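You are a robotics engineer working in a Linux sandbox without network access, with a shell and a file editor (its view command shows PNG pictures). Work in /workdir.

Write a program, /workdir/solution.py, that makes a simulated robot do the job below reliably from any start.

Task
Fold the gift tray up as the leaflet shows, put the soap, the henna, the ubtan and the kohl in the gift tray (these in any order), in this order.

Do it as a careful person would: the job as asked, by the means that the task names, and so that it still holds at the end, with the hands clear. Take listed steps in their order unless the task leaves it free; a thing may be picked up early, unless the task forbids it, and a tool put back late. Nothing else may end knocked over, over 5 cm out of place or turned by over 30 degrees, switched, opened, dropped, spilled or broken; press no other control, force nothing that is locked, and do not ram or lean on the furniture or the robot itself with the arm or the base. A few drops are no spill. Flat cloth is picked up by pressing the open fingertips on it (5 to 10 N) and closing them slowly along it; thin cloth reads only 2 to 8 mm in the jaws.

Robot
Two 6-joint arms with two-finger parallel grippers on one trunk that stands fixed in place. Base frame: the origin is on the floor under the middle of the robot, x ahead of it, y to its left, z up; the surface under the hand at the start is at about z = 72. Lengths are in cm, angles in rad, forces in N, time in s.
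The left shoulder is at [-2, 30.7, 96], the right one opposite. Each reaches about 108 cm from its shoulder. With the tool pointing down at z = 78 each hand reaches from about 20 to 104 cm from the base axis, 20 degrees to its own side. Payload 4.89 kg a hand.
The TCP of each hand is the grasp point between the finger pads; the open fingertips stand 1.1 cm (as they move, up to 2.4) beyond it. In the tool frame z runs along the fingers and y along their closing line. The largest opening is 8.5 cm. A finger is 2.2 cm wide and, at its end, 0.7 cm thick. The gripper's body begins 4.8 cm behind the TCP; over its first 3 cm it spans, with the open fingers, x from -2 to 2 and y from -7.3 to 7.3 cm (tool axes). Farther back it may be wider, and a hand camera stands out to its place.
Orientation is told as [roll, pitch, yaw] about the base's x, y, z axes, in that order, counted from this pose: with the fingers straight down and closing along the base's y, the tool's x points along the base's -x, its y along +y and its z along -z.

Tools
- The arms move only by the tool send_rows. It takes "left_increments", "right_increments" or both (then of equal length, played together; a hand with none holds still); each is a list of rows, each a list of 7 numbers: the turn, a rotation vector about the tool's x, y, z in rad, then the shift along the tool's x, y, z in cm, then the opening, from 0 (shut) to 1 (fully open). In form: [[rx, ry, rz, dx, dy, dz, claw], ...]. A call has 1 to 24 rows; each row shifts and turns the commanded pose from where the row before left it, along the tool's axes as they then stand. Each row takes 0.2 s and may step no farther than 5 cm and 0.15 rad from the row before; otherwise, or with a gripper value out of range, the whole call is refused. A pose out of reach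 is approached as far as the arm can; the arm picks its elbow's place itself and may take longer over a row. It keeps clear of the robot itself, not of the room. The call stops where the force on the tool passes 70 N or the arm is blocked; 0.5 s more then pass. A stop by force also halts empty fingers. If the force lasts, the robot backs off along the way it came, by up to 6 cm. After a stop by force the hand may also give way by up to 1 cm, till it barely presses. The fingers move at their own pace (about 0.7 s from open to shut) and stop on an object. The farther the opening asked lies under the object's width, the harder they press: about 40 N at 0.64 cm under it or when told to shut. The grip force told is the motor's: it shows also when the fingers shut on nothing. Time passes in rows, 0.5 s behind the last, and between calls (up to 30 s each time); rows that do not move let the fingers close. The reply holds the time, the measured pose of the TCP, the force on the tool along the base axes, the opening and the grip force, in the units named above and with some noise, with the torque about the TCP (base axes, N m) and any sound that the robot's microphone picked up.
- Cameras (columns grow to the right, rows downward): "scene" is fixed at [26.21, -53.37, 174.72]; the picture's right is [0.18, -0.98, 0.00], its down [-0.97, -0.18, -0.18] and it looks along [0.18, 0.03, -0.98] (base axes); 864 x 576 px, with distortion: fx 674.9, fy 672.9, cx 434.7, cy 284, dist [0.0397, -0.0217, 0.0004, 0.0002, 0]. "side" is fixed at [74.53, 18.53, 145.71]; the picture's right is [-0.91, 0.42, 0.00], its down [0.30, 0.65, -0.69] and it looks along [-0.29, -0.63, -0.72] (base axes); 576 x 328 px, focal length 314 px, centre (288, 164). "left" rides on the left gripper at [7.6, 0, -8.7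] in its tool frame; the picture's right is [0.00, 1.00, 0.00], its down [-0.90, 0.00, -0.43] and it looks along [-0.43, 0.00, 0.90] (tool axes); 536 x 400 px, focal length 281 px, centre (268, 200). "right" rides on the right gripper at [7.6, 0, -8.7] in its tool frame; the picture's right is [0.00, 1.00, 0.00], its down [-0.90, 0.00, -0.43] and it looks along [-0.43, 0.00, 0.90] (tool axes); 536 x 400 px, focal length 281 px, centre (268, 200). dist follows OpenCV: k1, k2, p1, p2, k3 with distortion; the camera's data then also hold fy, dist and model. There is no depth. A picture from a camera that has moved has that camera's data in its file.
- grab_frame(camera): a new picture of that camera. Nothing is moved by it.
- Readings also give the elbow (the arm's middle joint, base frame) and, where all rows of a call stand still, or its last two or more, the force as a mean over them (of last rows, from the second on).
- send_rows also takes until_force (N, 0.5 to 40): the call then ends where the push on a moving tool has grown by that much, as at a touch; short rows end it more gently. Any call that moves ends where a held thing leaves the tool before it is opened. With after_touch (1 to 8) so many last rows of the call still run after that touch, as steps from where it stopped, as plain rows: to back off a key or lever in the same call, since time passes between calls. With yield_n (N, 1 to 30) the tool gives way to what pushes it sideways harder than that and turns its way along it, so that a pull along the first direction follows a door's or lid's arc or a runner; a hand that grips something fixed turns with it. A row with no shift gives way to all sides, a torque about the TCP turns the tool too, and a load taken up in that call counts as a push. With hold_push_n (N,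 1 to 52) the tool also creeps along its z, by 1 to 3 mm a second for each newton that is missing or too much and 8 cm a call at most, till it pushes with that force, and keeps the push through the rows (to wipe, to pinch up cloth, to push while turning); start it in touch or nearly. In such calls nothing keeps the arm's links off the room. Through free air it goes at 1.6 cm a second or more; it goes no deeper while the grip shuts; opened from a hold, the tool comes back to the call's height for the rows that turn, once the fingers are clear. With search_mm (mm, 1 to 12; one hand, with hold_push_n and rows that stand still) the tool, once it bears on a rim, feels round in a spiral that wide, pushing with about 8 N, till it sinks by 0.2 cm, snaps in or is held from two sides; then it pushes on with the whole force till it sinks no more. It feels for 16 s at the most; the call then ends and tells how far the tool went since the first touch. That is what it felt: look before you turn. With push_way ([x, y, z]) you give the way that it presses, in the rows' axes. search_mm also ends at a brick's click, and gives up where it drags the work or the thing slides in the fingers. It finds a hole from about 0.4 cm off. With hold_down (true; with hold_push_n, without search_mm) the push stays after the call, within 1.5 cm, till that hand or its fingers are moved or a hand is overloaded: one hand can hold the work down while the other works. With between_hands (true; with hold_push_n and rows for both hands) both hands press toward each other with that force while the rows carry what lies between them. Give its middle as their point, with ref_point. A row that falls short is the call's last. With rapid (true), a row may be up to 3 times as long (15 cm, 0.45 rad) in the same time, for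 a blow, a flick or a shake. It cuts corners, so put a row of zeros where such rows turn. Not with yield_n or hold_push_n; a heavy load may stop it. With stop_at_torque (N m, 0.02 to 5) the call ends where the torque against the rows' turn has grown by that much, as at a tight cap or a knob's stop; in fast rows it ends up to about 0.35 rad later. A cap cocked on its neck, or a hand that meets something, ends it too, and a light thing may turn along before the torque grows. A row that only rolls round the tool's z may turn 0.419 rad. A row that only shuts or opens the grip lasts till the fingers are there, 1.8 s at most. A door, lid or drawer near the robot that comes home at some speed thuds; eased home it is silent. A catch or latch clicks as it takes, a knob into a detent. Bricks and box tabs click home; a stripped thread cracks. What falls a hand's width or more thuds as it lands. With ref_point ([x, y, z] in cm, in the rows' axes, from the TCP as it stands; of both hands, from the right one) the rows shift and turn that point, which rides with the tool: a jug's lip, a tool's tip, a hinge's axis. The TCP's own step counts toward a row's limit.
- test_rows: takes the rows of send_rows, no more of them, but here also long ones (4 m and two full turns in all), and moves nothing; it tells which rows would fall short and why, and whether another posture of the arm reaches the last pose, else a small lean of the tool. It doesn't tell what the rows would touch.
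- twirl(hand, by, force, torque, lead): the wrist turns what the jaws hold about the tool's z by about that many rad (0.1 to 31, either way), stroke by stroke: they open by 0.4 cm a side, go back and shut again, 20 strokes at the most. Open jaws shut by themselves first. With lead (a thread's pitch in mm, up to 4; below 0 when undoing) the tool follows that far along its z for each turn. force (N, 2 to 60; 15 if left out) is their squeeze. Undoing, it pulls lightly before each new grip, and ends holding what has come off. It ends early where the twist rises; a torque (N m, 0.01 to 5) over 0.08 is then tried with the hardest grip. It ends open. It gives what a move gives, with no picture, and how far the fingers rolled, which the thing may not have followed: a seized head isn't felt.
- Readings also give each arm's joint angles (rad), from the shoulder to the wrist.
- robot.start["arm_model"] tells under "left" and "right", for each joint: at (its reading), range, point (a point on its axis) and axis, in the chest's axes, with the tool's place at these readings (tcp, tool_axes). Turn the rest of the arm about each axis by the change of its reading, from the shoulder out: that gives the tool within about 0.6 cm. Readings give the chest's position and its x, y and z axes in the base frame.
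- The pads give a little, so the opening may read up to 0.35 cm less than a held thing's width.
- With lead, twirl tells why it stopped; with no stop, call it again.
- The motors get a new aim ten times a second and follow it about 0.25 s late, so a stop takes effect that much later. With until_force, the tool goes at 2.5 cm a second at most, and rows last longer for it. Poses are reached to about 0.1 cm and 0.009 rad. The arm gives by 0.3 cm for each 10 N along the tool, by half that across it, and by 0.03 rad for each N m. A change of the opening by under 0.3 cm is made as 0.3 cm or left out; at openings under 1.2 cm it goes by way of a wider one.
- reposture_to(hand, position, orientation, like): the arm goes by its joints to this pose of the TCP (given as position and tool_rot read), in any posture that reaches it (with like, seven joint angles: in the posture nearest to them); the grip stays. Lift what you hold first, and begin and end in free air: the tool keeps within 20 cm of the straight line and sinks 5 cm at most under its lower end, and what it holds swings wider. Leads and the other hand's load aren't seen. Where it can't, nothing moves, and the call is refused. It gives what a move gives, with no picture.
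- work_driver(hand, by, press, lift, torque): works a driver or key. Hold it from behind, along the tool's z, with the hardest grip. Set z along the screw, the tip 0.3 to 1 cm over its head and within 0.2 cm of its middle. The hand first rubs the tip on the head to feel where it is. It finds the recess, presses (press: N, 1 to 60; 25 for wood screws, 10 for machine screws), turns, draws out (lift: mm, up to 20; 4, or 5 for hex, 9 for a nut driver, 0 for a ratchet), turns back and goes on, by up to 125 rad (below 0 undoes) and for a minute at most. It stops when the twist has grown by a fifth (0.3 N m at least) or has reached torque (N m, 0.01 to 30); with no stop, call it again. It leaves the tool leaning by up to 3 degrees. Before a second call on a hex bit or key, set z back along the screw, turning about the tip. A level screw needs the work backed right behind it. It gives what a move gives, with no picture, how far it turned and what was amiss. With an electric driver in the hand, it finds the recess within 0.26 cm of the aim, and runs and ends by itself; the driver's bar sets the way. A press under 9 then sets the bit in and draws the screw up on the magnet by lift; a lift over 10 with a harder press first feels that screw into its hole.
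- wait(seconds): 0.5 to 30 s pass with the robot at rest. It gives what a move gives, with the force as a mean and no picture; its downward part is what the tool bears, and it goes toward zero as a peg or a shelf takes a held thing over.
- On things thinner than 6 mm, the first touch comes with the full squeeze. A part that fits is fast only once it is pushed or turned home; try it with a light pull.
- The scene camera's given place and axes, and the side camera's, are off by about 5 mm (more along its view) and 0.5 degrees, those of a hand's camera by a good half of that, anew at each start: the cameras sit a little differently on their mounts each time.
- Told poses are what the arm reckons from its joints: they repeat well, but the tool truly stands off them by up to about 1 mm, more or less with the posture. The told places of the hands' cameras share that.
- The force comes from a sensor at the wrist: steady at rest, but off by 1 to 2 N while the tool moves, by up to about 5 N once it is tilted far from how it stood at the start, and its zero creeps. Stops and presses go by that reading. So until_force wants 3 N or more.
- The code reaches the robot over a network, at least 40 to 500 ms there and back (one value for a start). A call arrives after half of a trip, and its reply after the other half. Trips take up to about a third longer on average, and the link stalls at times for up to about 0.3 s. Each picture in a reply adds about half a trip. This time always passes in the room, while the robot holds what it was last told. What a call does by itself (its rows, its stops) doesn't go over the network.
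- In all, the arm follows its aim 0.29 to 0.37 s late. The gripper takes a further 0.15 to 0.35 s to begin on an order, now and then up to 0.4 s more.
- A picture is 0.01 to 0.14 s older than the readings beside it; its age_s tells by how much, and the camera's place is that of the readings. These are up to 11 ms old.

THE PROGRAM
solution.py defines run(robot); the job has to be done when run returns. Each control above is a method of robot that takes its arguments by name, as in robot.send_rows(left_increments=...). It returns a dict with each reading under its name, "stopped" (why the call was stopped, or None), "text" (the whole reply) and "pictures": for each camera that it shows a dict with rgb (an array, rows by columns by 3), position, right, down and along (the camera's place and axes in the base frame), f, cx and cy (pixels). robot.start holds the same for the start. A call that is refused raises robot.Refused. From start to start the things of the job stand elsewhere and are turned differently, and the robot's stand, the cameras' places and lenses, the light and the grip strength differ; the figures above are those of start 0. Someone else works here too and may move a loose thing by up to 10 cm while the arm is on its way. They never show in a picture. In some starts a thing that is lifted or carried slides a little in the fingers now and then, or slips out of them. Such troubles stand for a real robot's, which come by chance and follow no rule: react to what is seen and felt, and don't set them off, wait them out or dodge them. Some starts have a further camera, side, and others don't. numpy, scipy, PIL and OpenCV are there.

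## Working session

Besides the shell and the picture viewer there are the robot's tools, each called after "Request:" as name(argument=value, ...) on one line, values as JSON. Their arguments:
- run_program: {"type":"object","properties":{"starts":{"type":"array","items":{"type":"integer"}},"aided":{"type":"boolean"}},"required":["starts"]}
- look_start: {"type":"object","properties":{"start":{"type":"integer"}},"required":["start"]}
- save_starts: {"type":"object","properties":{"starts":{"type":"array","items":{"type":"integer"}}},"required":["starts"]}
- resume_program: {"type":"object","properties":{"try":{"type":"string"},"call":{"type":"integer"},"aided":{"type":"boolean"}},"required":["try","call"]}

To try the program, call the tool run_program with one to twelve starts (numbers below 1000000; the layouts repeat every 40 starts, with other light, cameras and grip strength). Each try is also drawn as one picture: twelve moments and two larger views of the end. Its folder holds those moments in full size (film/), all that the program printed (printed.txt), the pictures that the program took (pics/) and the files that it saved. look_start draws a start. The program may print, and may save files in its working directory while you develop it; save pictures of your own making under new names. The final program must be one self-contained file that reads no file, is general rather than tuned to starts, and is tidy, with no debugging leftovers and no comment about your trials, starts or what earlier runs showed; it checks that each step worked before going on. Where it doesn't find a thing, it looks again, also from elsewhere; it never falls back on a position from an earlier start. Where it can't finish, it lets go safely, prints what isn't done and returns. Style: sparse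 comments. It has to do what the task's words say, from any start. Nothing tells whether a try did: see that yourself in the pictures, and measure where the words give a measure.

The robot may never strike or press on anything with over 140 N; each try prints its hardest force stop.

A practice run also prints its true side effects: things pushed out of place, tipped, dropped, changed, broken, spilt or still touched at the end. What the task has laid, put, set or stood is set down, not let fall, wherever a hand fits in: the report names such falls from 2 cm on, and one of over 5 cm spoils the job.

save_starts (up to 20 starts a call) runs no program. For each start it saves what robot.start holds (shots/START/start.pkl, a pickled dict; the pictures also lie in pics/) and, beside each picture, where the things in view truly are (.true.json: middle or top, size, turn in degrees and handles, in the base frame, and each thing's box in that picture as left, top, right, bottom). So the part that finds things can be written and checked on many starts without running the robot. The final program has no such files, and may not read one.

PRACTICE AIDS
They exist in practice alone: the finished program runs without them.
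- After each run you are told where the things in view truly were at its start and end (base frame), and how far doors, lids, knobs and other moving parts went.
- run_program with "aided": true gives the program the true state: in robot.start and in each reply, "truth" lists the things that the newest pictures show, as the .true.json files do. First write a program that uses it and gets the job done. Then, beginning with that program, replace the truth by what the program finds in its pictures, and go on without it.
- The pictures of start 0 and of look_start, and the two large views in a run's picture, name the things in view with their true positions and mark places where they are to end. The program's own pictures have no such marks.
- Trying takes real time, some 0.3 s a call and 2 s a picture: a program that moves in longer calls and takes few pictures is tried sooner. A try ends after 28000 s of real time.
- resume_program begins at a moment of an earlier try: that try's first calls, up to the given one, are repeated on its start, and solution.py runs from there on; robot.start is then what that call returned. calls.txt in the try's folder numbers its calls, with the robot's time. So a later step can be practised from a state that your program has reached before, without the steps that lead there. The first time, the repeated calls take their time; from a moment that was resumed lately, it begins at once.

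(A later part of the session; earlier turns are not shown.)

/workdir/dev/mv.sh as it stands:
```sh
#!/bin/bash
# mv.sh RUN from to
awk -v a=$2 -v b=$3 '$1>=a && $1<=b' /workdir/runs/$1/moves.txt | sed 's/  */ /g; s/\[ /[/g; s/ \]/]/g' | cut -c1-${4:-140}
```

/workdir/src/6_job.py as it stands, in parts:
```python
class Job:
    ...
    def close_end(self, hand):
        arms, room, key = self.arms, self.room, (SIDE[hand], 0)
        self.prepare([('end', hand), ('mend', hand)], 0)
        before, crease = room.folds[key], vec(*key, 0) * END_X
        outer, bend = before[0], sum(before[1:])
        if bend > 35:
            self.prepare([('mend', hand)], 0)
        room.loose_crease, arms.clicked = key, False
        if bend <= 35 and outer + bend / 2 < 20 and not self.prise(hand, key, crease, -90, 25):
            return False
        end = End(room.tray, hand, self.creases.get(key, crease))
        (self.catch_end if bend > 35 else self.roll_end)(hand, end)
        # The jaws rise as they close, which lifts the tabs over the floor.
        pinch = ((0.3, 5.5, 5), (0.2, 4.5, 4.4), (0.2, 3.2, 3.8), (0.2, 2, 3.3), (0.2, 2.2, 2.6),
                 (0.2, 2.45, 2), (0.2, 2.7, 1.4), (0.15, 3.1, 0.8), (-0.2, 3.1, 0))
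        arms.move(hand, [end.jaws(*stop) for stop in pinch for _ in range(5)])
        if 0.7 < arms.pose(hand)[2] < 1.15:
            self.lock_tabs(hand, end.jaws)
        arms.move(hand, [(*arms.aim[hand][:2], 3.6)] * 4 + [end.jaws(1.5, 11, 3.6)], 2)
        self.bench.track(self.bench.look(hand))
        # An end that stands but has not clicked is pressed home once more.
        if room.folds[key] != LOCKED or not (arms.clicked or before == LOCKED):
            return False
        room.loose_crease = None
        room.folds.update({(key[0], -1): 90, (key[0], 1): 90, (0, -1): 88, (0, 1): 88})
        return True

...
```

```bash
cd /workdir; for s in 93 102 101 97; do echo == $s; grep -E "lock_tabs" runs/052_start$s/moves.txt | sed 's/  */ /g; s/\[ /[/g; s/ \]/]/g; s/lock_tabs //; s/oF.*//' | { [ $s = 97 ] && tail -12 || head -13; }; done | cut -c1-80; grep -h -B1 -A5 passed runs/052*/moves.txt | sed 's/  */ /g; s/\[ /[/g; s/ \]/]/g' | cut -c1-150; dev/mv.sh 052_start93 286 304 130;  dev/mv.sh 052_start93 412 445 110 | grep -E "set_down|set_open"
```

```text
== 93
177 1535 r tip [9.88 -0.13 2.63] F [-16.3 -7.7 27.3] w 0.94 43.7 
178 1535 r tip [9.88 -0.13 2.62] F [-17.8 -10.1 36.7] w 0.94 43.9 
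179 1535 r tip [9.88 -0.12 2.61] F [-19. -12.1 45.9] w 0.94 43.8 
181 1535 r tip [9.91 -0.09 2.55] F [-20.9 -11.2 54.4] w 0.97 43.7 
183 1540 r tip [9.91 -0.08 2.43] F [0.4 1.6 0.1] w 0.97 43.8 
184 1541 r tip [10.3 -0.06 9.98] F [-0.1 0.8 0.4] w 3.6 0.0 
185 1542 r tip [10.05 -0.07 7.26] F [0.4 0.7 0.5] w 0.0 33.4 
186 1544 r tip [10.03 0.01 6.61] F [-0.4 -2.1 13.9] w 0.0 33.1 
187 1544 r tip [10.03 0.02 6.6] F [-1.3 -3.5 18.9] w 0.0 33.8 
188 1544 r tip [10.03 0.02 6.6] F [-2. -4.4 23.5] w 0.0 34.2 
189 1544 r tip [10.02 0.02 6.59] F [-2.5 -5.2 27.7] w 0.0 34.0 
190 1547 r tip [10.05 -0.05 9.94] F [0.3 0.4 -0.2] w 0.0 33.3 
233 1535 l tip [-10.39 0.03 2.53] F [-4.3 0.1 21.5] w 0.97 43.1 
== 102
156 1535 r tip [10.14 -0.02 2.52] F [-10.3 -3.4 24.8] w 0.96 21.0 
157 1535 r tip [10.15 0.04 2.13] F [-10.9 -1.8 25.9] w 0.96 20.9 
158 1535 r tip [10.16 0.08 1.72] F [-10.8 -2. 25.3] w 0.96 20.7 
160 1540 r tip [10.16 0.08 1.68] F [1.2 1.9 1.] w 0.96 20.1 
161 1541 r tip [10.45 -0.03 9.89] F [0.3 0.6 -0.6] w 3.65 0.1 
162 1542 r tip [10.13 -0.09 7.24] F [0.1 0.8 0.] w 0.0 16.9 
163 1544 r tip [10.13 -0.04 6.64] F [-3.2 -3.1 18.] w 0.0 11.0 
164 1544 r tip [10.13 -0.04 6.63] F [-3.6 -3.8 20.6] w 0.0 11.3 
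165 1544 r tip [10.13 -0.04 6.6] F [-4.4 -4.7 24.6] w 0.0 11.0 
166 1547 r tip [10.08 -0.01 9.88] F [0.5 0.5 -1.] w 0.0 16.5 
254 1535 l tip [-10.26 0.02 2.62] F [-5.4 -2.7 26.3] w 0.96 20.8 
255 1540 l tip [-10.28 0.03 2.62] F [0.5 -1.6 3.8] w 0.96 20.7 
256 1541 l tip [-10.31 -0. 9.87] F [-1. 0.3 0.1] w 3.65 0.0 
== 101
255 1535 r tip [10.32 0.04 2.37] F [-5. -5.1 24.3] w 0.92 22.6 
256 1535 r tip [10.3 0.07 2.03] F [-5.2 -2.8 24.7] w 0.92 22.4 
257 1535 r tip [10.31 0.1 1.63] F [-5.9 -2.9 24.8] w 0.92 22.0 
259 1535 r tip [10.31 0.14 1.24] F [-5.1 0. 25.1] w 0.92 22.4 
261 1540 r tip [10.3 0.15 1.18] F [0.2 2. 1.9] w 0.92 22.7 
262 1541 r tip [10.4 -0.07 9.91] F [0.1 -0.2 -0.3] w 3.64 0.1 
263 1542 r tip [10.11 -0.01 7.23] F [0.2 -0.6 0.6] w 0.0 16.6 
264 1544 r tip [10.12 0.01 6.62] F [-0.9 -3.8 18.4] w 0.0 13.5 
265 1544 r tip [10.12 0.01 6.6] F [-1.3 -4.5 21.7] w 0.0 13.5 
266 1544 r tip [10.09 0.02 6.54] F [-2.2 -5.4 25.8] w 0.0 13.1 
267 1547 r tip [10.14 -0.02 9.88] F [-0.1 -0.5 -0.2] w 0.0 16.7 
329 1535 l tip [-10.29 0.01 2.43] F [-4.1 -3.3 21.9] w 0.95 22.8 
330 1540 l tip [-10.31 0.01 2.43] F [1.4 -2. 2.2] w 0.95 22.3 
== 97
172 1544 l tip [-10.02 -0.04 6.52] F [-3.9 0.1 19.7] w 0.0 18.7 
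173 1544 l tip [-10.02 -0.04 6.5] F [-1.8 -0.3 22.4] w 0.0 19.0 
174 1544 l tip [-10.02 -0.04 6.5] F [-3. -0.1 26.5] w 0.0 18.5 
175 1547 l tip [-10.14 -0.02 9.97] F [-0.1 -1.1 -0.2] w 0.0 18.5 
218 1535 r tip [10.13 -0.06 2.52] F [-15.2 -6. 26.3] w 0.95 22.5 
219 1540 r tip [10.14 -0.06 2.51] F [-3.1 1.6 1.6] w 0.95 22.9 
220 1541 r tip [10.5 0.02 9.96] F [1.3 -0.3 -0.6] w 3.64 0.1 
221 1542 r tip [10.17 -0.02 7.26] F [1.5 -0.1 -0.4] w 0.0 18.7 
222 1544 r tip [10.16 0.03 6.62] F [-3.1 -2.9 15.6] w 0.0 13.2 
223 1544 r tip [10.16 0.03 6.6] F [-4.1 -3.6 20.] w 0.0 12.8 
224 1544 r tip [10.16 0.03 6.57] F [-5. -4.5 25.6] w 0.0 13.1 
225 1547 r tip [10.24 -0.05 10.] F [0.9 -0.2 -0.7] w 0.0 18.6 
251 roll_end 1511 r tip [8.94 0.07 6.29] F [0.2 -0.1 5.7] w 5.52 1.8 oF [-1. 1. 45.] 
252 close_end 1492 r tip [10.15 0.25 4.68] F [1.3 -1.8 6.7] w 4.37 7.7 oF [-2. -1. 5.] stopped in row 15 (left hand): the force on the tool passed 
253 bear_down 941 l tip [-4.17 0.09 0.45] F [-9. -10.5 45.7] w 0.0 21.3 oF [1. 1. 7.] 
254 bear_down 946 l tip [-4.18 0.08 0.46] F [0.8 -0.1 44.] w 0.0 21.0 oF [1. 0. 8.] 
255 bear_down 946 l tip [-4.18 0.09 0.46] F [-1.7 -2.7 46.8] w 0.0 21.1 oF [1. 1. 8.] 
256 close_end 1492 r tip [9.34 -0.12 2.24] F [-13.8 -2. 0.5] w 2.23 11.3 oF [-0. -2. 46.] 
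257 close_end 1492 r tip [10.1 -0.13 2.57] F [-11. 2.1 -7.9] w 0.91 13.7 oF [1. -3. 46.] 
--
352 close_end 1492 l tip [-9.5 -0.09 2.07] F [4.6 -0.3 -1.2] w 2.73 2.2 oF [1. -1. 45.] 
353 close_end 1492 l tip [-9.51 -0.13 2.29] F [-1.6 -1.5 2.9] w 2.23 8.8 oF [0. -1. 3.] stopped in row 4 (right hand): the force on the tool passed 
354 bear_down 941 r tip [4.18 0.17 0.49] F [1.4 -12.8 46.4] w 0.0 33.6 oF [-2. -1. 2.] 
355 bear_down 946 r tip [4.18 0.17 0.49] F [-1.3 0.2 43.3] w 0.0 33.4 oF [-2. -2. 2.] 
356 bear_down 946 r tip [4.18 0.15 0.49] F [-1.6 0.5 45.5] w 0.0 33.8 oF [-2. -2. 2.] 
357 close_end 1492 l tip [-10.15 0.02 2.75] F [11.6 1.5 -2.8] w 0.96 25.1 oF [-2. 0. 46.] 
358 lock_tabs 1535 l tip [-10.15 0.02 2.73] F [-0.5 -7. 27.9] w 0.96 24.9 oF [-2. 1. 45.] 
286 travel 995 l tip [-38.32 23.85 11.56] F [-1. 0.2 0.6] w 8.53 0.0 oF [0. 1. 0.] 
288 pick 1247 l tip [-37.81 23.48 4.49] F [-0.2 0.8 1.1] w 8.53 0.0 oF [0. 0. 1.] 
290 pick 1249 l tip [-37.83 23.43 4.45] F [-0.6 0.7 0.3] w 6.84 0.0 oF [0. 0. 0.] 
291 pick 1250 l tip [-37.79 23.44 0.65] F [-0.6 0.2 0.6] w 6.84 0.1 oF [0. 1. 1.] 
292 set_opening 955 l tip [-37.78 23.45 0.21] F [-0.8 0.5 0.5] w 4.79 16.6 oF [0. 0. 0.] 
293 pick 1255 l tip [-37.85 23.4 8.71] F [-0.1 0.7 -0.3] w 4.79 19.3 oF [0. 1. 0.] 
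294 travel 995 l tip [0.41 -2.9 8.95] F [-0.6 0.7 -0.6] w 4.79 19.8 oF [-0. 1. 0.] 
296 set_down 1267 l tip [0.53 -3.68 2.37] F [-0.4 0.2 1.3] w 4.79 18.9 oF [-0. 0. 0.] stopped in row 19 (left hand): the force on 
297 set_down 1274 l tip [0.49 -3.67 8.9] F [-0.5 0.7 -0.7] w 4.79 19.2 oF [0. 0. 1.] 
298 back_off 1148 l tip [0.51 -3.68 14.88] F [-0.8 0.5 -0.7] w 4.79 19.4 oF [-0. 1. 1.] 
299 back_off 1148 r tip [28.26 -49.43 31.97] F [-0. 0.6 0.6] w 8.5 0.2 oF [-1. 1. -0.] 
300 travel 995 l tip [-37.26 6.11 8.92] F [-0.7 0.8 -0.1] w 4.79 19.7 oF [0. 1. 0.] 
302 set_down 1267 l tip [-37.19 6.02 2.06] F [-0.9 0.5 0.1] w 4.79 19.9 oF [0. 1. 0.] stopped in row 20 (left hand): the force on 
303 set_down 1274 l tip [-37.18 6. 8.86] F [-0.6 0.6 -0.7] w 4.79 19.2 oF [0. 1. 0.] 
304 travel 995 l tip [-37.24 6.1 9.1] F [-0.8 0.3 -0.5] w 4.79 19.4 oF [0. 1. 0.] 
414 set_down 1267 l tip [-32.81 20.72 1.99] F [0.2 0.1 1.6] w 4.72 17.4 oF [0. 0. 1.] stopped in row 21 (left 
415 set_opening 955 l tip [-32.82 20.71 2.12] F [0.1 0.2 1.1] w 5.44 0.1 oF [0. 0. 0.] 
416 set_down 1274 l tip [-32.88 20.69 9.] F [-0.2 -0.4 0.1] w 5.44 0.0 oF [0. 0. 0.] 
431 set_opening 955 l tip [-32.85 20.48 0.26] F [-0.2 -0.2 0.6] w 4.72 16.9 oF [0. 1. 0.] 
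435 set_down 1267 l tip [0.53 -3.69 1.91] F [-0.3 0.6 -0.1] w 4.72 16.2 oF [0. -0. 0.] 
436 set_down 1268 l tip [0.53 -3.71 0.61] F [-0. 0.3 0.] w 4.72 16.7 oF [0. 0. 0.] 
437 set_opening 955 l tip [0.54 -3.71 0.69] F [-0.3 0.3 0.8] w 5.44 0.1 oF [0. 0. 0.] 
438 set_down 1274 l tip [0.49 -3.71 9.02] F [-0.4 -0.1 -0.1] w 5.44 0.1 oF [0. 0. 0.] 
```

```bash
cd /workdir
ls runs/052_start93/pics | grep -E '^3[2-7].*png' | tr '\n' ' '
```

```text
322_right.png 328_right.png 332_left.png 334_left.png 340_left.png 346_left.png 351_left.png 355_left.png 359_left.png 363_left.png 368_left.png 372_left.png 376_left.png 
```

```bash
cd /workdir && cat dev/build.sh && wc -l src/*.py && cat src/1_geometry.py src/2_vision.py
```

```text
#!/bin/bash
cd /workdir; cat src/*.py $(for a in "$@"; do echo dev/$a.py; done) > solution.py; python -c "import ast;ast.parse(open('/workdir/solution.py').read())"
  236 src/1_geometry.py
  276 src/2_vision.py
  310 src/3_room.py
  208 src/4_arms.py
  295 src/5_bench.py
  270 src/6_job.py
 1595 total
"""Folds the gift tray from its flat blank, then sets the four goods in it.

Lengths are in cm, forces in N, joint angles in rad and all other angles in degrees.
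A spot is (x, y, yaw) on the table; its own x points right, y to the back and z up.
A pose is (TCP position, tool axes, opening).
"""
import re
from contextlib import suppress
from functools import lru_cache
from itertools import islice, product

import cv2
import numpy as np
from scipy.ndimage import map_coordinates
from scipy.optimize import minimize
from scipy.spatial.distance import cdist
from scipy.spatial.transform import Rotation

X, Y, Z = np.eye(3)
TABLE_Z = 72.0
TABLE_SIZE = (124.0, 59.2)
LEAFLET_WIDTH, LEAFLET_PROFILE = 42.0, ((-9.6, 0), (4.6, 27), (9.6, 0))
GOODS = {'soap': (7.5, 4.8, 2.6), 'henna': (8.0, 5.0, 2.2),
         'ubtan': (4.8, 4.8, 3.0), 'kohl': (4.0, 4.0, 2.2)}
JARS = ('ubtan', 'kohl')
GRIP_HEIGHT, CARRY_HEIGHT = 0.5, 8.5
# Spots in the tray, in an order that leaves room for the fingers and the knuckles.
PLACES = {'kohl': (-0.3, 4.1, -90), 'henna': (4.8, 0.1, -33.5),
          'ubtan': (0.5, -3.7, -97), 'soap': (-5.1, 0, -27)}

# The blank: where its creases run and how long its panels are.
CARD = 0.3
WALL_Y, WALL = 6.65, 6.33
EAR_X = 10.48
EAR = [(0, 0.3), (6.27, 0.35), (6.27, 4.55), (3.7, 5.9), (0, 6.13)]
END_X, OUTER, STRIP, INNER = 10.83, 6.31, 0.67, 6.22
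INSIDE = (19.9, 13.0)
# The angles of an end's three creases.
FLAT, LOCKED = (0, 0, 0), (90, 90, 90)


class Unfinished(Exception):
    """A step could not be done."""


def vec(*values):
    return np.array(values, float)


def cos_sin(angle):
    return np.cos(np.radians(angle)), np.sin(np.radians(angle))


def wrap(angle, period=360):
    return (angle + period / 2) % period - period / 2


def turn(axis, angle):
    return cv2.Rodrigues(axis * np.radians(angle))[0]


def to_base(spot, points):
    return np.asarray(points, float) @ turn(Z, spot[2]).T + vec(*spot[:2], TABLE_Z)


def to_local(spot, points):
    return (np.asarray(points, float) - vec(*spot[:2], TABLE_Z)) @ turn(Z, spot[2])


def moved(spot, x, y, yaw=0):
    return vec(*to_base(spot, (x, y, 0))[:2], spot[2] + yaw)


def centre(spot):
    return vec(*spot[:2], TABLE_Z)


def rectangle(length, width):
    return vec((-1, -1), (1, -1), (1, 1), (-1, 1)) * (length / 2, width / 2)


def prism(outline, low, high):
    return vec(*[(x, y, z) for z in (low, high) for x, y in outline])


def box_gap(points, half):
    """Signed distance of points from a box that is centred on the origin."""
    over = np.abs(points[..., :len(half)]) - half
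    return np.linalg.norm(np.maximum(over, 0), axis=-1) + np.minimum(over.max(-1), 0)


def good_shape(name):
    length, width, height = GOODS[name]
    if name in JARS:
        return [prism(np.transpose(cos_sin(np.arange(0, 360, 20))) * width / 2, 0, height)]
    return [prism(rectangle(length, width), 0, height)]


def good_gap(name, spot, points):
    """Signed level distance of points from one of the goods."""
    points, half = to_local(spot, points)[..., :2], np.divide(GOODS[name][:2], 2)
    return np.linalg.norm(points, axis=-1) - half[0] if name in JARS else box_gap(points, half)


def leaflet_shape():
    return [vec(*[(k * LEAFLET_WIDTH / 2, y, z) for k in (-1, 1) for y, z in LEAFLET_PROFILE])]


def on_wall(sy, angle, points):
    """Tray coordinates of points given along, up and inward of a long wall."""
    c, s = cos_sin(angle)
    return points @ vec(X, (0, sy * c, s), (0, -sy * s, c)) + (0, sy * WALL_Y, CARD / 2)


def on_ear(sx, angle, points):
    """Wall coordinates of points given along, up and inward of an ear."""
    c, s = cos_sin(angle)
    return points @ vec((sx * c, 0, s), Y, (-sx * s, 0, c)) + (sx * EAR_X, 0, 0)


def tray_shape(folds):
    """The panels, for crease angles keyed (0, sy) for walls, (sx, sy) ears, (sx, 0) ends."""
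    panels = [prism(rectangle(2 * END_X, 2 * WALL_Y), 0, CARD)]
    wall = prism(rectangle(2 * EAR_X, WALL) + (0, WALL / 2), -CARD / 2, CARD / 2)
    ear = prism(EAR, -CARD / 2, CARD / 2)
    for sy in (-1, 1):
        for part in (wall, on_ear(-1, folds[-1, sy], ear), on_ear(1, folds[1, sy], ear)):
            panels.append(on_wall(sy, folds[0, sy], part))
    for sx in (-1, 1):
        crease = vec(sx * END_X, 0, CARD / 2)
        sizes = (OUTER, 13.6), (STRIP, 12.7), (INNER, 12.5)
        for (length, width), angle in zip(sizes, np.cumsum(folds[sx, 0])):
            c, s = cos_sin(angle)
            axes = vec((sx * c, 0, s), Y, (-sx * s, 0, c))
            outline = rectangle(length, width) + (length / 2, 0)
            panels.append(prism(outline, -CARD / 2, CARD / 2) @ axes + crease)
            crease = crease + length * axes[0]
    return panels


def flat_folds():
    folds = dict.fromkeys(product((-1, 0, 1), (-1, 1)), 0)
    return {**folds, (-1, 0): FLAT, (1, 0): FLAT}


SIDE = {'left': -1, 'right': 1}
OTHER = {'left': 'right', 'right': 'left'}
SHOULDER = {'left': vec(6, 42, 96), 'right': vec(6, -42, 96)}
UPPER_ARM, FOREARM, WRIST_SIDE, WRIST_OUT, TOOL = 42.5, 39.2, 13.4, 10.0, 24.2
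JOINT_RANGE = vec((-2.9, -1.6, 0.3, -1.1, 0.5, -3.0), (2.9, 1.9, 2.75, 4.7, 2.64, 3.0))
DOWN = np.diag([-1.0, 1.0, -1.0])
OPEN = 8.5
STIFFNESS = 27.0


def tip_length(opening):
    """How far the fingertips stand beyond the TCP."""
    return np.sqrt(5.75 ** 2 - (opening / 2 - 0.57) ** 2) - 3.3


def tip_pose(spot, point, camera=-90, opening=0, lean=(0, 0)):
    """Fingertips down at a point of the spot, with the hand's camera at that bearing."""
    axes = (turn(Z, spot[2]) @ turn(X, -lean[1]) @ turn(Y, lean[0])
            @ turn(Z, camera + 180) @ DOWN)
    return to_base(spot, point) - axes[:, 2] * tip_length(opening), axes, opening


def raised(pose, height):
    return pose[0] + Z * height, pose[1], pose[2]


def joints_for(hand, pose):
    """The six joint angles for a pose, or None where it is out of reach."""
    mirror = vec(1, SIDE[hand], 1)
    x, z = pose[1][:, 0] * mirror, pose[1][:, 2] * mirror
    wrist = (pose[0] - SHOULDER[hand]) * mirror - TOOL * z
    radius = np.hypot(*wrist[:2])
    if radius < 20:
        return None
    pan = np.arctan2(wrist[1], wrist[0]) - np.arcsin(WRIST_SIDE / radius)
    wrist, x, z = vec(wrist, x, z) @ turn(Z, np.degrees(pan))
    out = vec(-z[2], 0, z[0]) / np.hypot(z[0], z[2])
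    ahead, _, up = wrist - WRIST_OUT * out
    bend = (ahead ** 2 + up ** 2 - UPPER_ARM ** 2 - FOREARM ** 2) / (2 * UPPER_ARM * FOREARM)
    if abs(bend) > 1:
        return None
    elbow = np.arccos(bend)
    lift = np.arctan2(ahead, up) - np.arctan2(FOREARM * np.sin(elbow), UPPER_ARM + FOREARM * bend)
    roll = np.arctan2(np.linalg.det([x, out, z]), -x @ out)
    q = vec(pan, lift, elbow, lift + elbow + np.arctan2(out[2], out[0]), np.arccos(z[1]), roll)
    return q if (q > JOINT_RANGE[0]).all() and (q < JOINT_RANGE[1]).all() else None


def arm_at(hand, q):
    """TCP position, tool axes and the links (two ends and a radius each) at joint angles."""
    pan, lift, elbow, pitch, swing, roll = q
    knee = UPPER_ARM * vec(np.sin(lift), 0, np.cos(lift))
    cuff = knee + FOREARM * vec(np.sin(lift + elbow), 0, np.cos(lift + elbow))
    out = vec(np.cos(pitch - lift - elbow), 0, np.sin(pitch - lift - elbow))
    z = Y * np.cos(swing) + vec(out[2], 0, -out[0]) * np.sin(swing)
    x = np.cross(out, z) * np.sin(roll) - out * np.cos(roll)
    wrist = cuff + WRIST_SIDE * Y + WRIST_OUT * out
    basis = turn(Z, np.degrees(pan)).T * (1, SIDE[hand], 1)
    ends = vec((0 * Y, 14 * Y), (14 * Y, knee + 14 * Y), (knee + 14 * Y, knee), (knee, cuff),
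               (cuff, cuff + WRIST_SIDE * Y), (wrist - 11 * out, wrist),
               (wrist - 2 * z, wrist + 13 * z)) @ basis + SHOULDER[hand]
    position = (wrist + TOOL * z) @ basis + SHOULDER[hand]
    x, z = x @ basis, z @ basis
    links = [(*pair, radius) for pair, radius in zip(ends, (7.5, 7, 7, 5.5, 5, 5, 4.5))]
    return position, np.column_stack([x, np.cross(z, x), z]), links


def hand_links(pose):
    """Camera, fingers and knuckles, each as two ends and a radius."""
    position, axes, opening = pose
    tip, half = tip_length(opening), opening / 2
    parts = [((4, 0, -12), (8, 0, -10.5), 2.6)]
    for k in (-1, 1):
        parts += [((0, k * (half + 0.3), tip - 0.9), (0, k * (half + 0.3), tip - 4), 1.2),
                  ((0, k * (half + 1.2), tip - 5.5), (0, k * (4.3 + half / 4), -6.8), 2.1),
                  ((0, k * (half + 1.2), tip - 5.5), (0, k * 1.5, -8.5), 2.1)]
    return [(position + axes @ a, position + axes @ b, radius) for a, b, radius in parts]


def balls_of(links):
    """Rows of centre and radius that fill the links."""
    share = np.linspace(0, 1, 7)[:, None]
    return np.vstack([vec(*a, r) * (1 - share) + vec(*b, r) * share for a, b, r in links])


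def body_of(hand, pose, q=None):
    """Balls for the whole arm and its hand, without the margin that the links carry."""
    links = arm_at(hand, joints_for(hand, pose) if q is None else q)[2]
    return np.vstack([balls_of(links) - (0, 0, 0, 0.7), balls_of(hand_links(pose))])


NEIGHBOURS = vec(*[step for step in product((0, -1, 1), repeat=3) if any(step)])
BALL = NEIGHBOURS / np.linalg.norm(NEIGHBOURS, axis=1, keepdims=True)
# Edges of an open finger in tool axes: two ends, and the way from the dark to the light side.
PAD_EDGES = vec(((1.1, 4.45, 0.67), (1.1, 4.9, 0.67), Z), ((0.7, 4.25, 0.88), (-0.7, 4.25, 0.88), Z),
                ((-1.1, 4.31, 0.42), (-1.1, 4.31, -2.38), -Y), ((1.1, 4.43, 0.52), (1.1, 4.43, -2.48), Y),
                ((1.1, 4.97, -1.08), (1.1, 4.97, -2.48), -Y), ((1.1, 4.45, -2.76), (1.1, 4.9, -2.76), Z))


class View:
    """A picture, sorted by colour into table, card and the rest, less what the arms hide."""

    def __init__(self, picture, links, weight=1.0):
        self.camera, self.weight = picture, weight
        self.mount(np.zeros(6))
        self.rgb = cv2.GaussianBlur(np.asarray(picture['rgb'], np.float32), (0, 0), 0.8)
        self.clear = ~self.paint([np.vstack([a + 1.15 * r * BALL, b + 1.15 * r * BALL])
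                                  for a, b, r in links if np.linalg.norm(b - self.eye) > 4])
        red, green, blue = np.log(self.rgb + 12).transpose(2, 0, 1)
        tones = np.dstack([red - blue, green - (red + blue) / 2, blue])
        bluish = self.clear & (tones[..., 0] < -0.2) & (abs(tones[..., 1] - 0.04) < 0.08)
        tones -= np.median(tones[bluish], 0) if bluish.sum() > 2000 else (-0.4, 0.04, 4.8)
        self.warm, self.green, self.light = tones.transpose(2, 0, 1)
        blue = (self.warm < 0.27) & (self.green < 0.15) & (self.light > -0.9)
        level = cv2.blur(self.light * blue, (41, 41)) / (cv2.blur(1.0 * blue, (41, 41)) + 1e-3)
        self.table = blue & (self.light > level - 0.33)
        self.card = ~self.table & (self.green < -0.065) & (self.light > -1.2)

    def mount(self, error):
        """Sets the camera off its told place by a shift and a turn in its own axes."""
        axes = vec(*[self.camera[name] for name in ('right', 'down', 'along')]).T
        self.eye = self.camera['position'] + axes @ error[:3]
        self.axes = axes @ turn(error[3:], 1)

    def project(self, points):
        camera = self.camera
        x, y, depth = np.moveaxis((points - self.eye) @ self.axes, -1, 0)
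        x, y = x / np.maximum(depth, 0.5), y / np.maximum(depth, 0.5)
        if camera.get('dist') is not None:
            k1, k2, p1, p2, k3 = camera['dist']
            r = np.minimum(x * x + y * y, 1.2)
            gain, near = 1 + r * (k1 + r * (k2 + r * k3)), r < 1.2
            x, y = (x * gain + near * (2 * p1 * x * y + p2 * (r + 2 * x * x)),
                    y * gain + near * (2 * p2 * x * y + p1 * (r + 2 * y * y)))
        return np.stack([camera['f'] * x + camera['cx'] - 0.5,
                         camera.get('fy', camera['f']) * y + camera['cy'] - 0.5], -1)

    def ground(self, column, row, height):
        """Roughly where a pixel's ray meets a level above the table."""
        camera = self.camera
        ray = self.axes @ (column - camera['cx'], row - camera['cy'], camera['f'])
        return (self.eye + ray * (TABLE_Z + height - self.eye[2]) / ray[2])[:2]

    def paint(self, solids, spot=None):
        """The pixels that convex solids cover."""
        points = np.vstack(solids) if spot is None else to_base(spot, np.vstack(solids))
        pixels, depths = self.project(points), (points - self.eye) @ self.axes[:, 2] - 0.5
        mask, last = np.zeros(self.rgb.shape[:2], np.uint8), 0
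        for solid in solids:
            own, last = slice(last, last + len(solid)), last + len(solid)
            outline = pixels[own]
            if depths[own].min() < 0:
                outline = self.project(cut_off(points[own], depths[own]))
            if len(outline):
                hull = cv2.convexHull(np.round(outline * 16).astype(np.int32))
                cv2.fillConvexPoly(mask, hull, 1, cv2.LINE_8, 4)
        return mask.view(bool)

    def sample(self, image, points):
        """Values of an image at a grid of points, 0 outside the picture."""
        pixels = self.project(points).astype(np.float32)
        return cv2.remap(image.astype(np.float32), pixels, None, cv2.INTER_LINEAR)

    def ballot(self, votes):
        return self, (votes * self.clear * self.weight).astype(np.float32)

    def votes(self, own, table):
        """For each pixel, how much it speaks for a thing of that colour on the table."""
        rest = np.where(self.paint([prism(rectangle(*TABLE_SIZE), 0, 0)], table), 0.3, -0.3)
        return np.where(self.table, -1, np.where(own, 1, rest))


def cut_off(corners, depths):
    """The corners of that part of a convex solid whose depth is positive."""
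    ahead = depths > 0
    share = (depths[ahead, None] / (depths[ahead, None] - depths[~ahead]))[..., None]
    cuts = corners[ahead, None] * (1 - share) + corners[~ahead] * share
    return np.vstack([corners[ahead], cuts.reshape(-1, 3)])


def mount_error(view, pose):
    """How a hand's camera sits off its told place, from where it shows the open fingers."""
    edges = np.vstack([PAD_EDGES, PAD_EDGES * (1, -1, 1)]) @ pose[1].T
    points = pose[0] + np.linspace(edges[:, 0], edges[:, 1], 12).reshape(-1, 3)
    across = np.tile(edges[:, 2], (12, 1))
    shade = np.log(view.rgb.sum(2) + 30)

    def misfit(error):
        view.mount(error)
        dark, light = (map_coordinates(shade, view.project(points + k * across).T[::-1], order=1)
                       for k in (-0.035, 0.035))
        return 0.004 * error[3:] @ error[3:] - np.tanh(2 * (light - dark)).mean()

    shifts = vec(*product(np.arange(-1, 1.05, 0.1), repeat=3))
    dark, light = (view.sample(shade, points + k * across - shifts[:, None] @ view.axes.T)
                   for k in (-0.1, 0.1))
    rough = shifts[np.tanh(2.5 * (light - dark)).mean(1).argmax()]
    return minimize(misfit, vec(*rough, 0, 0, 0), options=dict(eps=0.002, maxiter=40)).x


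def support(ballots, solids, spot):
    return sum(float(votes[view.paint(solids, spot)].sum()) for view, votes in ballots)


def fit(ballots, solids, spot, step=1.0, finest=0.05):
    """Shifts and turns a shape until its outline gathers the most votes."""
    degrees_per_cm = np.degrees(1 / np.abs(np.vstack(solids)[:, :2]).max())
    best = support(ballots, solids, spot)
    while step >= finest:
        before = best
        for change in NEIGHBOURS * (step, step, step * degrees_per_cm):
            score = support(ballots, solids, moved(spot, *change))
            if score > best:
                best, spot = score, moved(spot, *change)
        if best == before:
            step /= 2
    return spot


def search(ballots, solids, yaws):
    """The best spot for a flat shape anywhere round the robot, to about 2 cm."""
    xs, ys = np.arange(-20, 150, 2.0), np.arange(-140, 140, 2.0)
    grid = np.stack(np.meshgrid(xs, ys, [TABLE_Z]), -1)[:, :, 0]
    plan = sum(view.sample(votes, grid) for view, votes in ballots)
    found = []
    for yaw in yaws:
        stamp = np.zeros((81, 81), np.float32)
        for solid in solids:
            corners = np.round((solid @ turn(Z, yaw).T)[:, :2] / 2 + 40).astype(np.int32)
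            cv2.fillConvexPoly(stamp, cv2.convexHull(corners), 1)
        scores = cv2.filter2D(plan, -1, stamp, borderType=cv2.BORDER_CONSTANT)
        _, score, _, (column, row) = cv2.minMaxLoc(scores)
        found.append((score, xs[column], ys[row], yaw))
    return vec(*max(found)[1:])


def find_table(views):
    ballots = [view.ballot(view.table - 0.4) for view in views]
    top = [prism(rectangle(*TABLE_SIZE), 0, 0)]
    return fit(ballots, top, search(ballots, top, range(-165, -10, 5)), 2, 0.2)


def find_blank(views, table):
    ballots = [view.ballot(view.card - 0.5) for view in views]
    blank = tray_shape(flat_folds())
    return fit(ballots, blank, search(ballots, blank, table[2] + np.arange(-90, 90, 6)), 1, 0.1)


def find_leaflet(views, table, tray_solids):
    ballots = []
    for view in views:
        white = (view.warm < 0.65) & (view.light > -0.1) & ~view.card
        ballots.append(view.ballot(view.votes(white, table) * ~view.paint(tray_solids)))
    shape = leaflet_shape()
    spots = [moved(table, x, y) for x in range(-42, 43, 6) for y in range(-20, 21, 5)]
    return fit(ballots, shape, max(spots, key=lambda spot: support(ballots, shape, spot)), 2, 0.2)


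def follow_tray(views, tray, folds, table, leaflet):
    """Where the tray now lies near that spot, and the share of its outline that it fills."""
    shape = tray_shape(folds)
    ballots = []
    for view in views:
        votes = view.votes(view.card, table)
        if leaflet is not None:
            votes = np.where(view.paint(leaflet_shape(), leaflet), view.card - 0.7, votes)
        ballots.append(view.ballot(votes))
    spots = [moved(tray, x, y) for x, y in product(range(-12, 13, 3), repeat=2)]
    tray = fit(ballots, shape, max(spots, key=lambda spot: support(ballots, shape, spot)))
    folded = folds[-1, 0] == folds[1, 0] == LOCKED
    seen = np.concatenate([(~view.table if folded else view.card)[view.paint(shape, tray) & view.clear]
                           for view in views])
    return tray, seen.sum() / max(len(seen), 2000)


def crease_angle(view, tray, folds, crease):
    """The angle of a standing wall or ear, from the fluted edge that it shows; else 0."""
    sx, sy = crease
    angles = np.arange(-30 if sx else 40, 126.0)
    if sx:
        along = np.arange(1.5, 6.1, 0.1)
        up = np.interp(along, *np.transpose(EAR[:1:-1]))
        edge = np.column_stack([along, up, 0 * along])
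        lines = [on_wall(sy, folds[0, sy], on_ear(sx, angle, edge)) for angle in angles]
    else:
        edge = np.arange(-10, 10, 0.1)[:, None] * X + WALL * Y
        lines = [on_wall(sy, angle, edge) for angle in angles]
    lines = to_base(tray, lines)
    green = view.sample(view.rgb[..., 1], lines)
    usable = view.sample(view.clear & ~view.table, lines) > 0.5
    ripple = np.abs(green[:, :-8] + green[:, 8:] - 2 * green[:, 4:-4])
    scores = (np.minimum(ripple, 60) * (usable[:, :-8] & usable[:, 8:])).mean(1)
    scores = np.convolve(scores, np.ones(3) / 3, 'same')
    return angles[scores.argmax()] if scores.max() > 8 else 0


def fold_state(views, tray, folds, crease):
    """Roughly how far a long wall or an end is folded, by its outline."""
    ballots = [view.ballot(view.card - 0.5) for view in views]
    ends = [(outer, bend, bend) for outer in range(0, 63, 9) for bend in range(0, 71, 7)]
    return max(range(0, 91, 7) if crease[1] else ends + [LOCKED],
               key=lambda state: support(ballots, tray_shape({**folds, crease: state}), tray))


def hue_of(rgb):
    return np.degrees(np.arctan2(rgb @ (0, np.sqrt(3), -np.sqrt(3)), rgb @ (2, -1, -1)))


def name_by_colour(rgb):
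    red, green, blue = np.moveaxis(rgb, -1, 0)
    hue = hue_of(rgb)
    return np.select([(hue > 80) & (green - blue > 15), (red - blue < 55) & (red < 215), hue > 38],
                     ['henna', 'kohl', 'ubtan'], 'soap')


def find_goods(view, table, known_solids):
    """The goods that a picture shows lying free on the table, by name."""
    top = view.paint([prism(rectangle(*np.subtract(TABLE_SIZE, 1)), 0, 0)], table)
    free = view.clear & ~view.paint(known_solids)
    blobs = (top & free & ~view.table).astype(np.uint8)
    count, labels = cv2.connectedComponents(cv2.morphologyEx(blobs, cv2.MORPH_OPEN, np.ones((7, 7))))
    found = {}
    for label in range(1, count):
        blob = labels == label
        core = cv2.erode(blob.astype(np.uint8), np.ones((5, 5))).view(bool)
        name = str(name_by_colour(view.rgb[core].mean(0)))
        shape = good_shape(name)
        ballots = [(view, (np.where(blob, 1, np.where(view.table, -1, -0.2)) * free))]
        row, column = np.argwhere(blob).mean(0)
        x, y = view.ground(column, row, GOODS[name][2] / 2)
        spot = max((vec(x, y, yaw) for yaw in range(0, 180, 15)),
                   key=lambda spot: support(ballots, shape, spot))
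        if not 0.4 < blob.sum() / max(view.paint(shape, spot).sum(), 1) < 2:
            continue
        spot = fit(ballots, shape, spot, 0.5)
        outline = view.paint(shape, spot)
        whole = cv2.contourArea(cv2.convexHull(view.project(to_base(spot, shape[0])).astype('f')))
        match = (outline & blob).sum() / max((outline | blob).sum(), whole)
        if match > max(0.73, found.get(name, (0,))[0]):
            found[name] = match, spot
    return {name: spot for name, (_, spot) in found.items()}


def find_packed(view, tray):
    """The goods that a picture from above shows in the folded tray, as spots of the tray."""
    inside = view.paint([prism(rectangle(*INSIDE), 0, 3.5)], tray) & view.clear
    card = view.paint([prism(rectangle(*INSIDE), 0, WALL)], tray) & view.clear & view.card
    tones = np.dstack([hue_of(view.rgb), np.log(view.rgb + 12) @ (1, -1, 0), view.rgb @ (1, -1, 0)])
    usual = np.median(tones[card], 0)
    hue, (_, redness, richness) = tones[..., 0] - usual[0], (tones / usual).transpose(2, 0, 1)
    odd = inside & ((np.hypot(hue / 10, (redness - 1.1) / 0.6) > 1) | (richness < 0.55))
    names, found = name_by_colour(view.rgb), {}
    for name in GOODS:
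        shape = [good_shape(name)[0] + CARD * Z]
        ballots = [view.ballot(np.where(odd, np.where(names == name, 1, 0.2), -1))]
        grid = product(range(-8, 9, 2), range(-4, 5, 2), range(0, 180, 180 if name in JARS else 30))
        spot = max((moved(tray, *place) for place in grid),
                   key=lambda spot: support(ballots, shape, spot))
        if odd[view.paint(shape, spot)].mean() > 0.3:
            spot = fit(ballots, shape, spot, 0.5)
        outline = view.paint(shape, spot)
        if odd[outline].mean() > 0.6 and (odd & (names == name))[outline].mean() > 0.3:
            found[name] = vec(*to_local(tray, centre(spot))[:2], spot[2] - tray[2])
            odd &= ~outline
    return found
```

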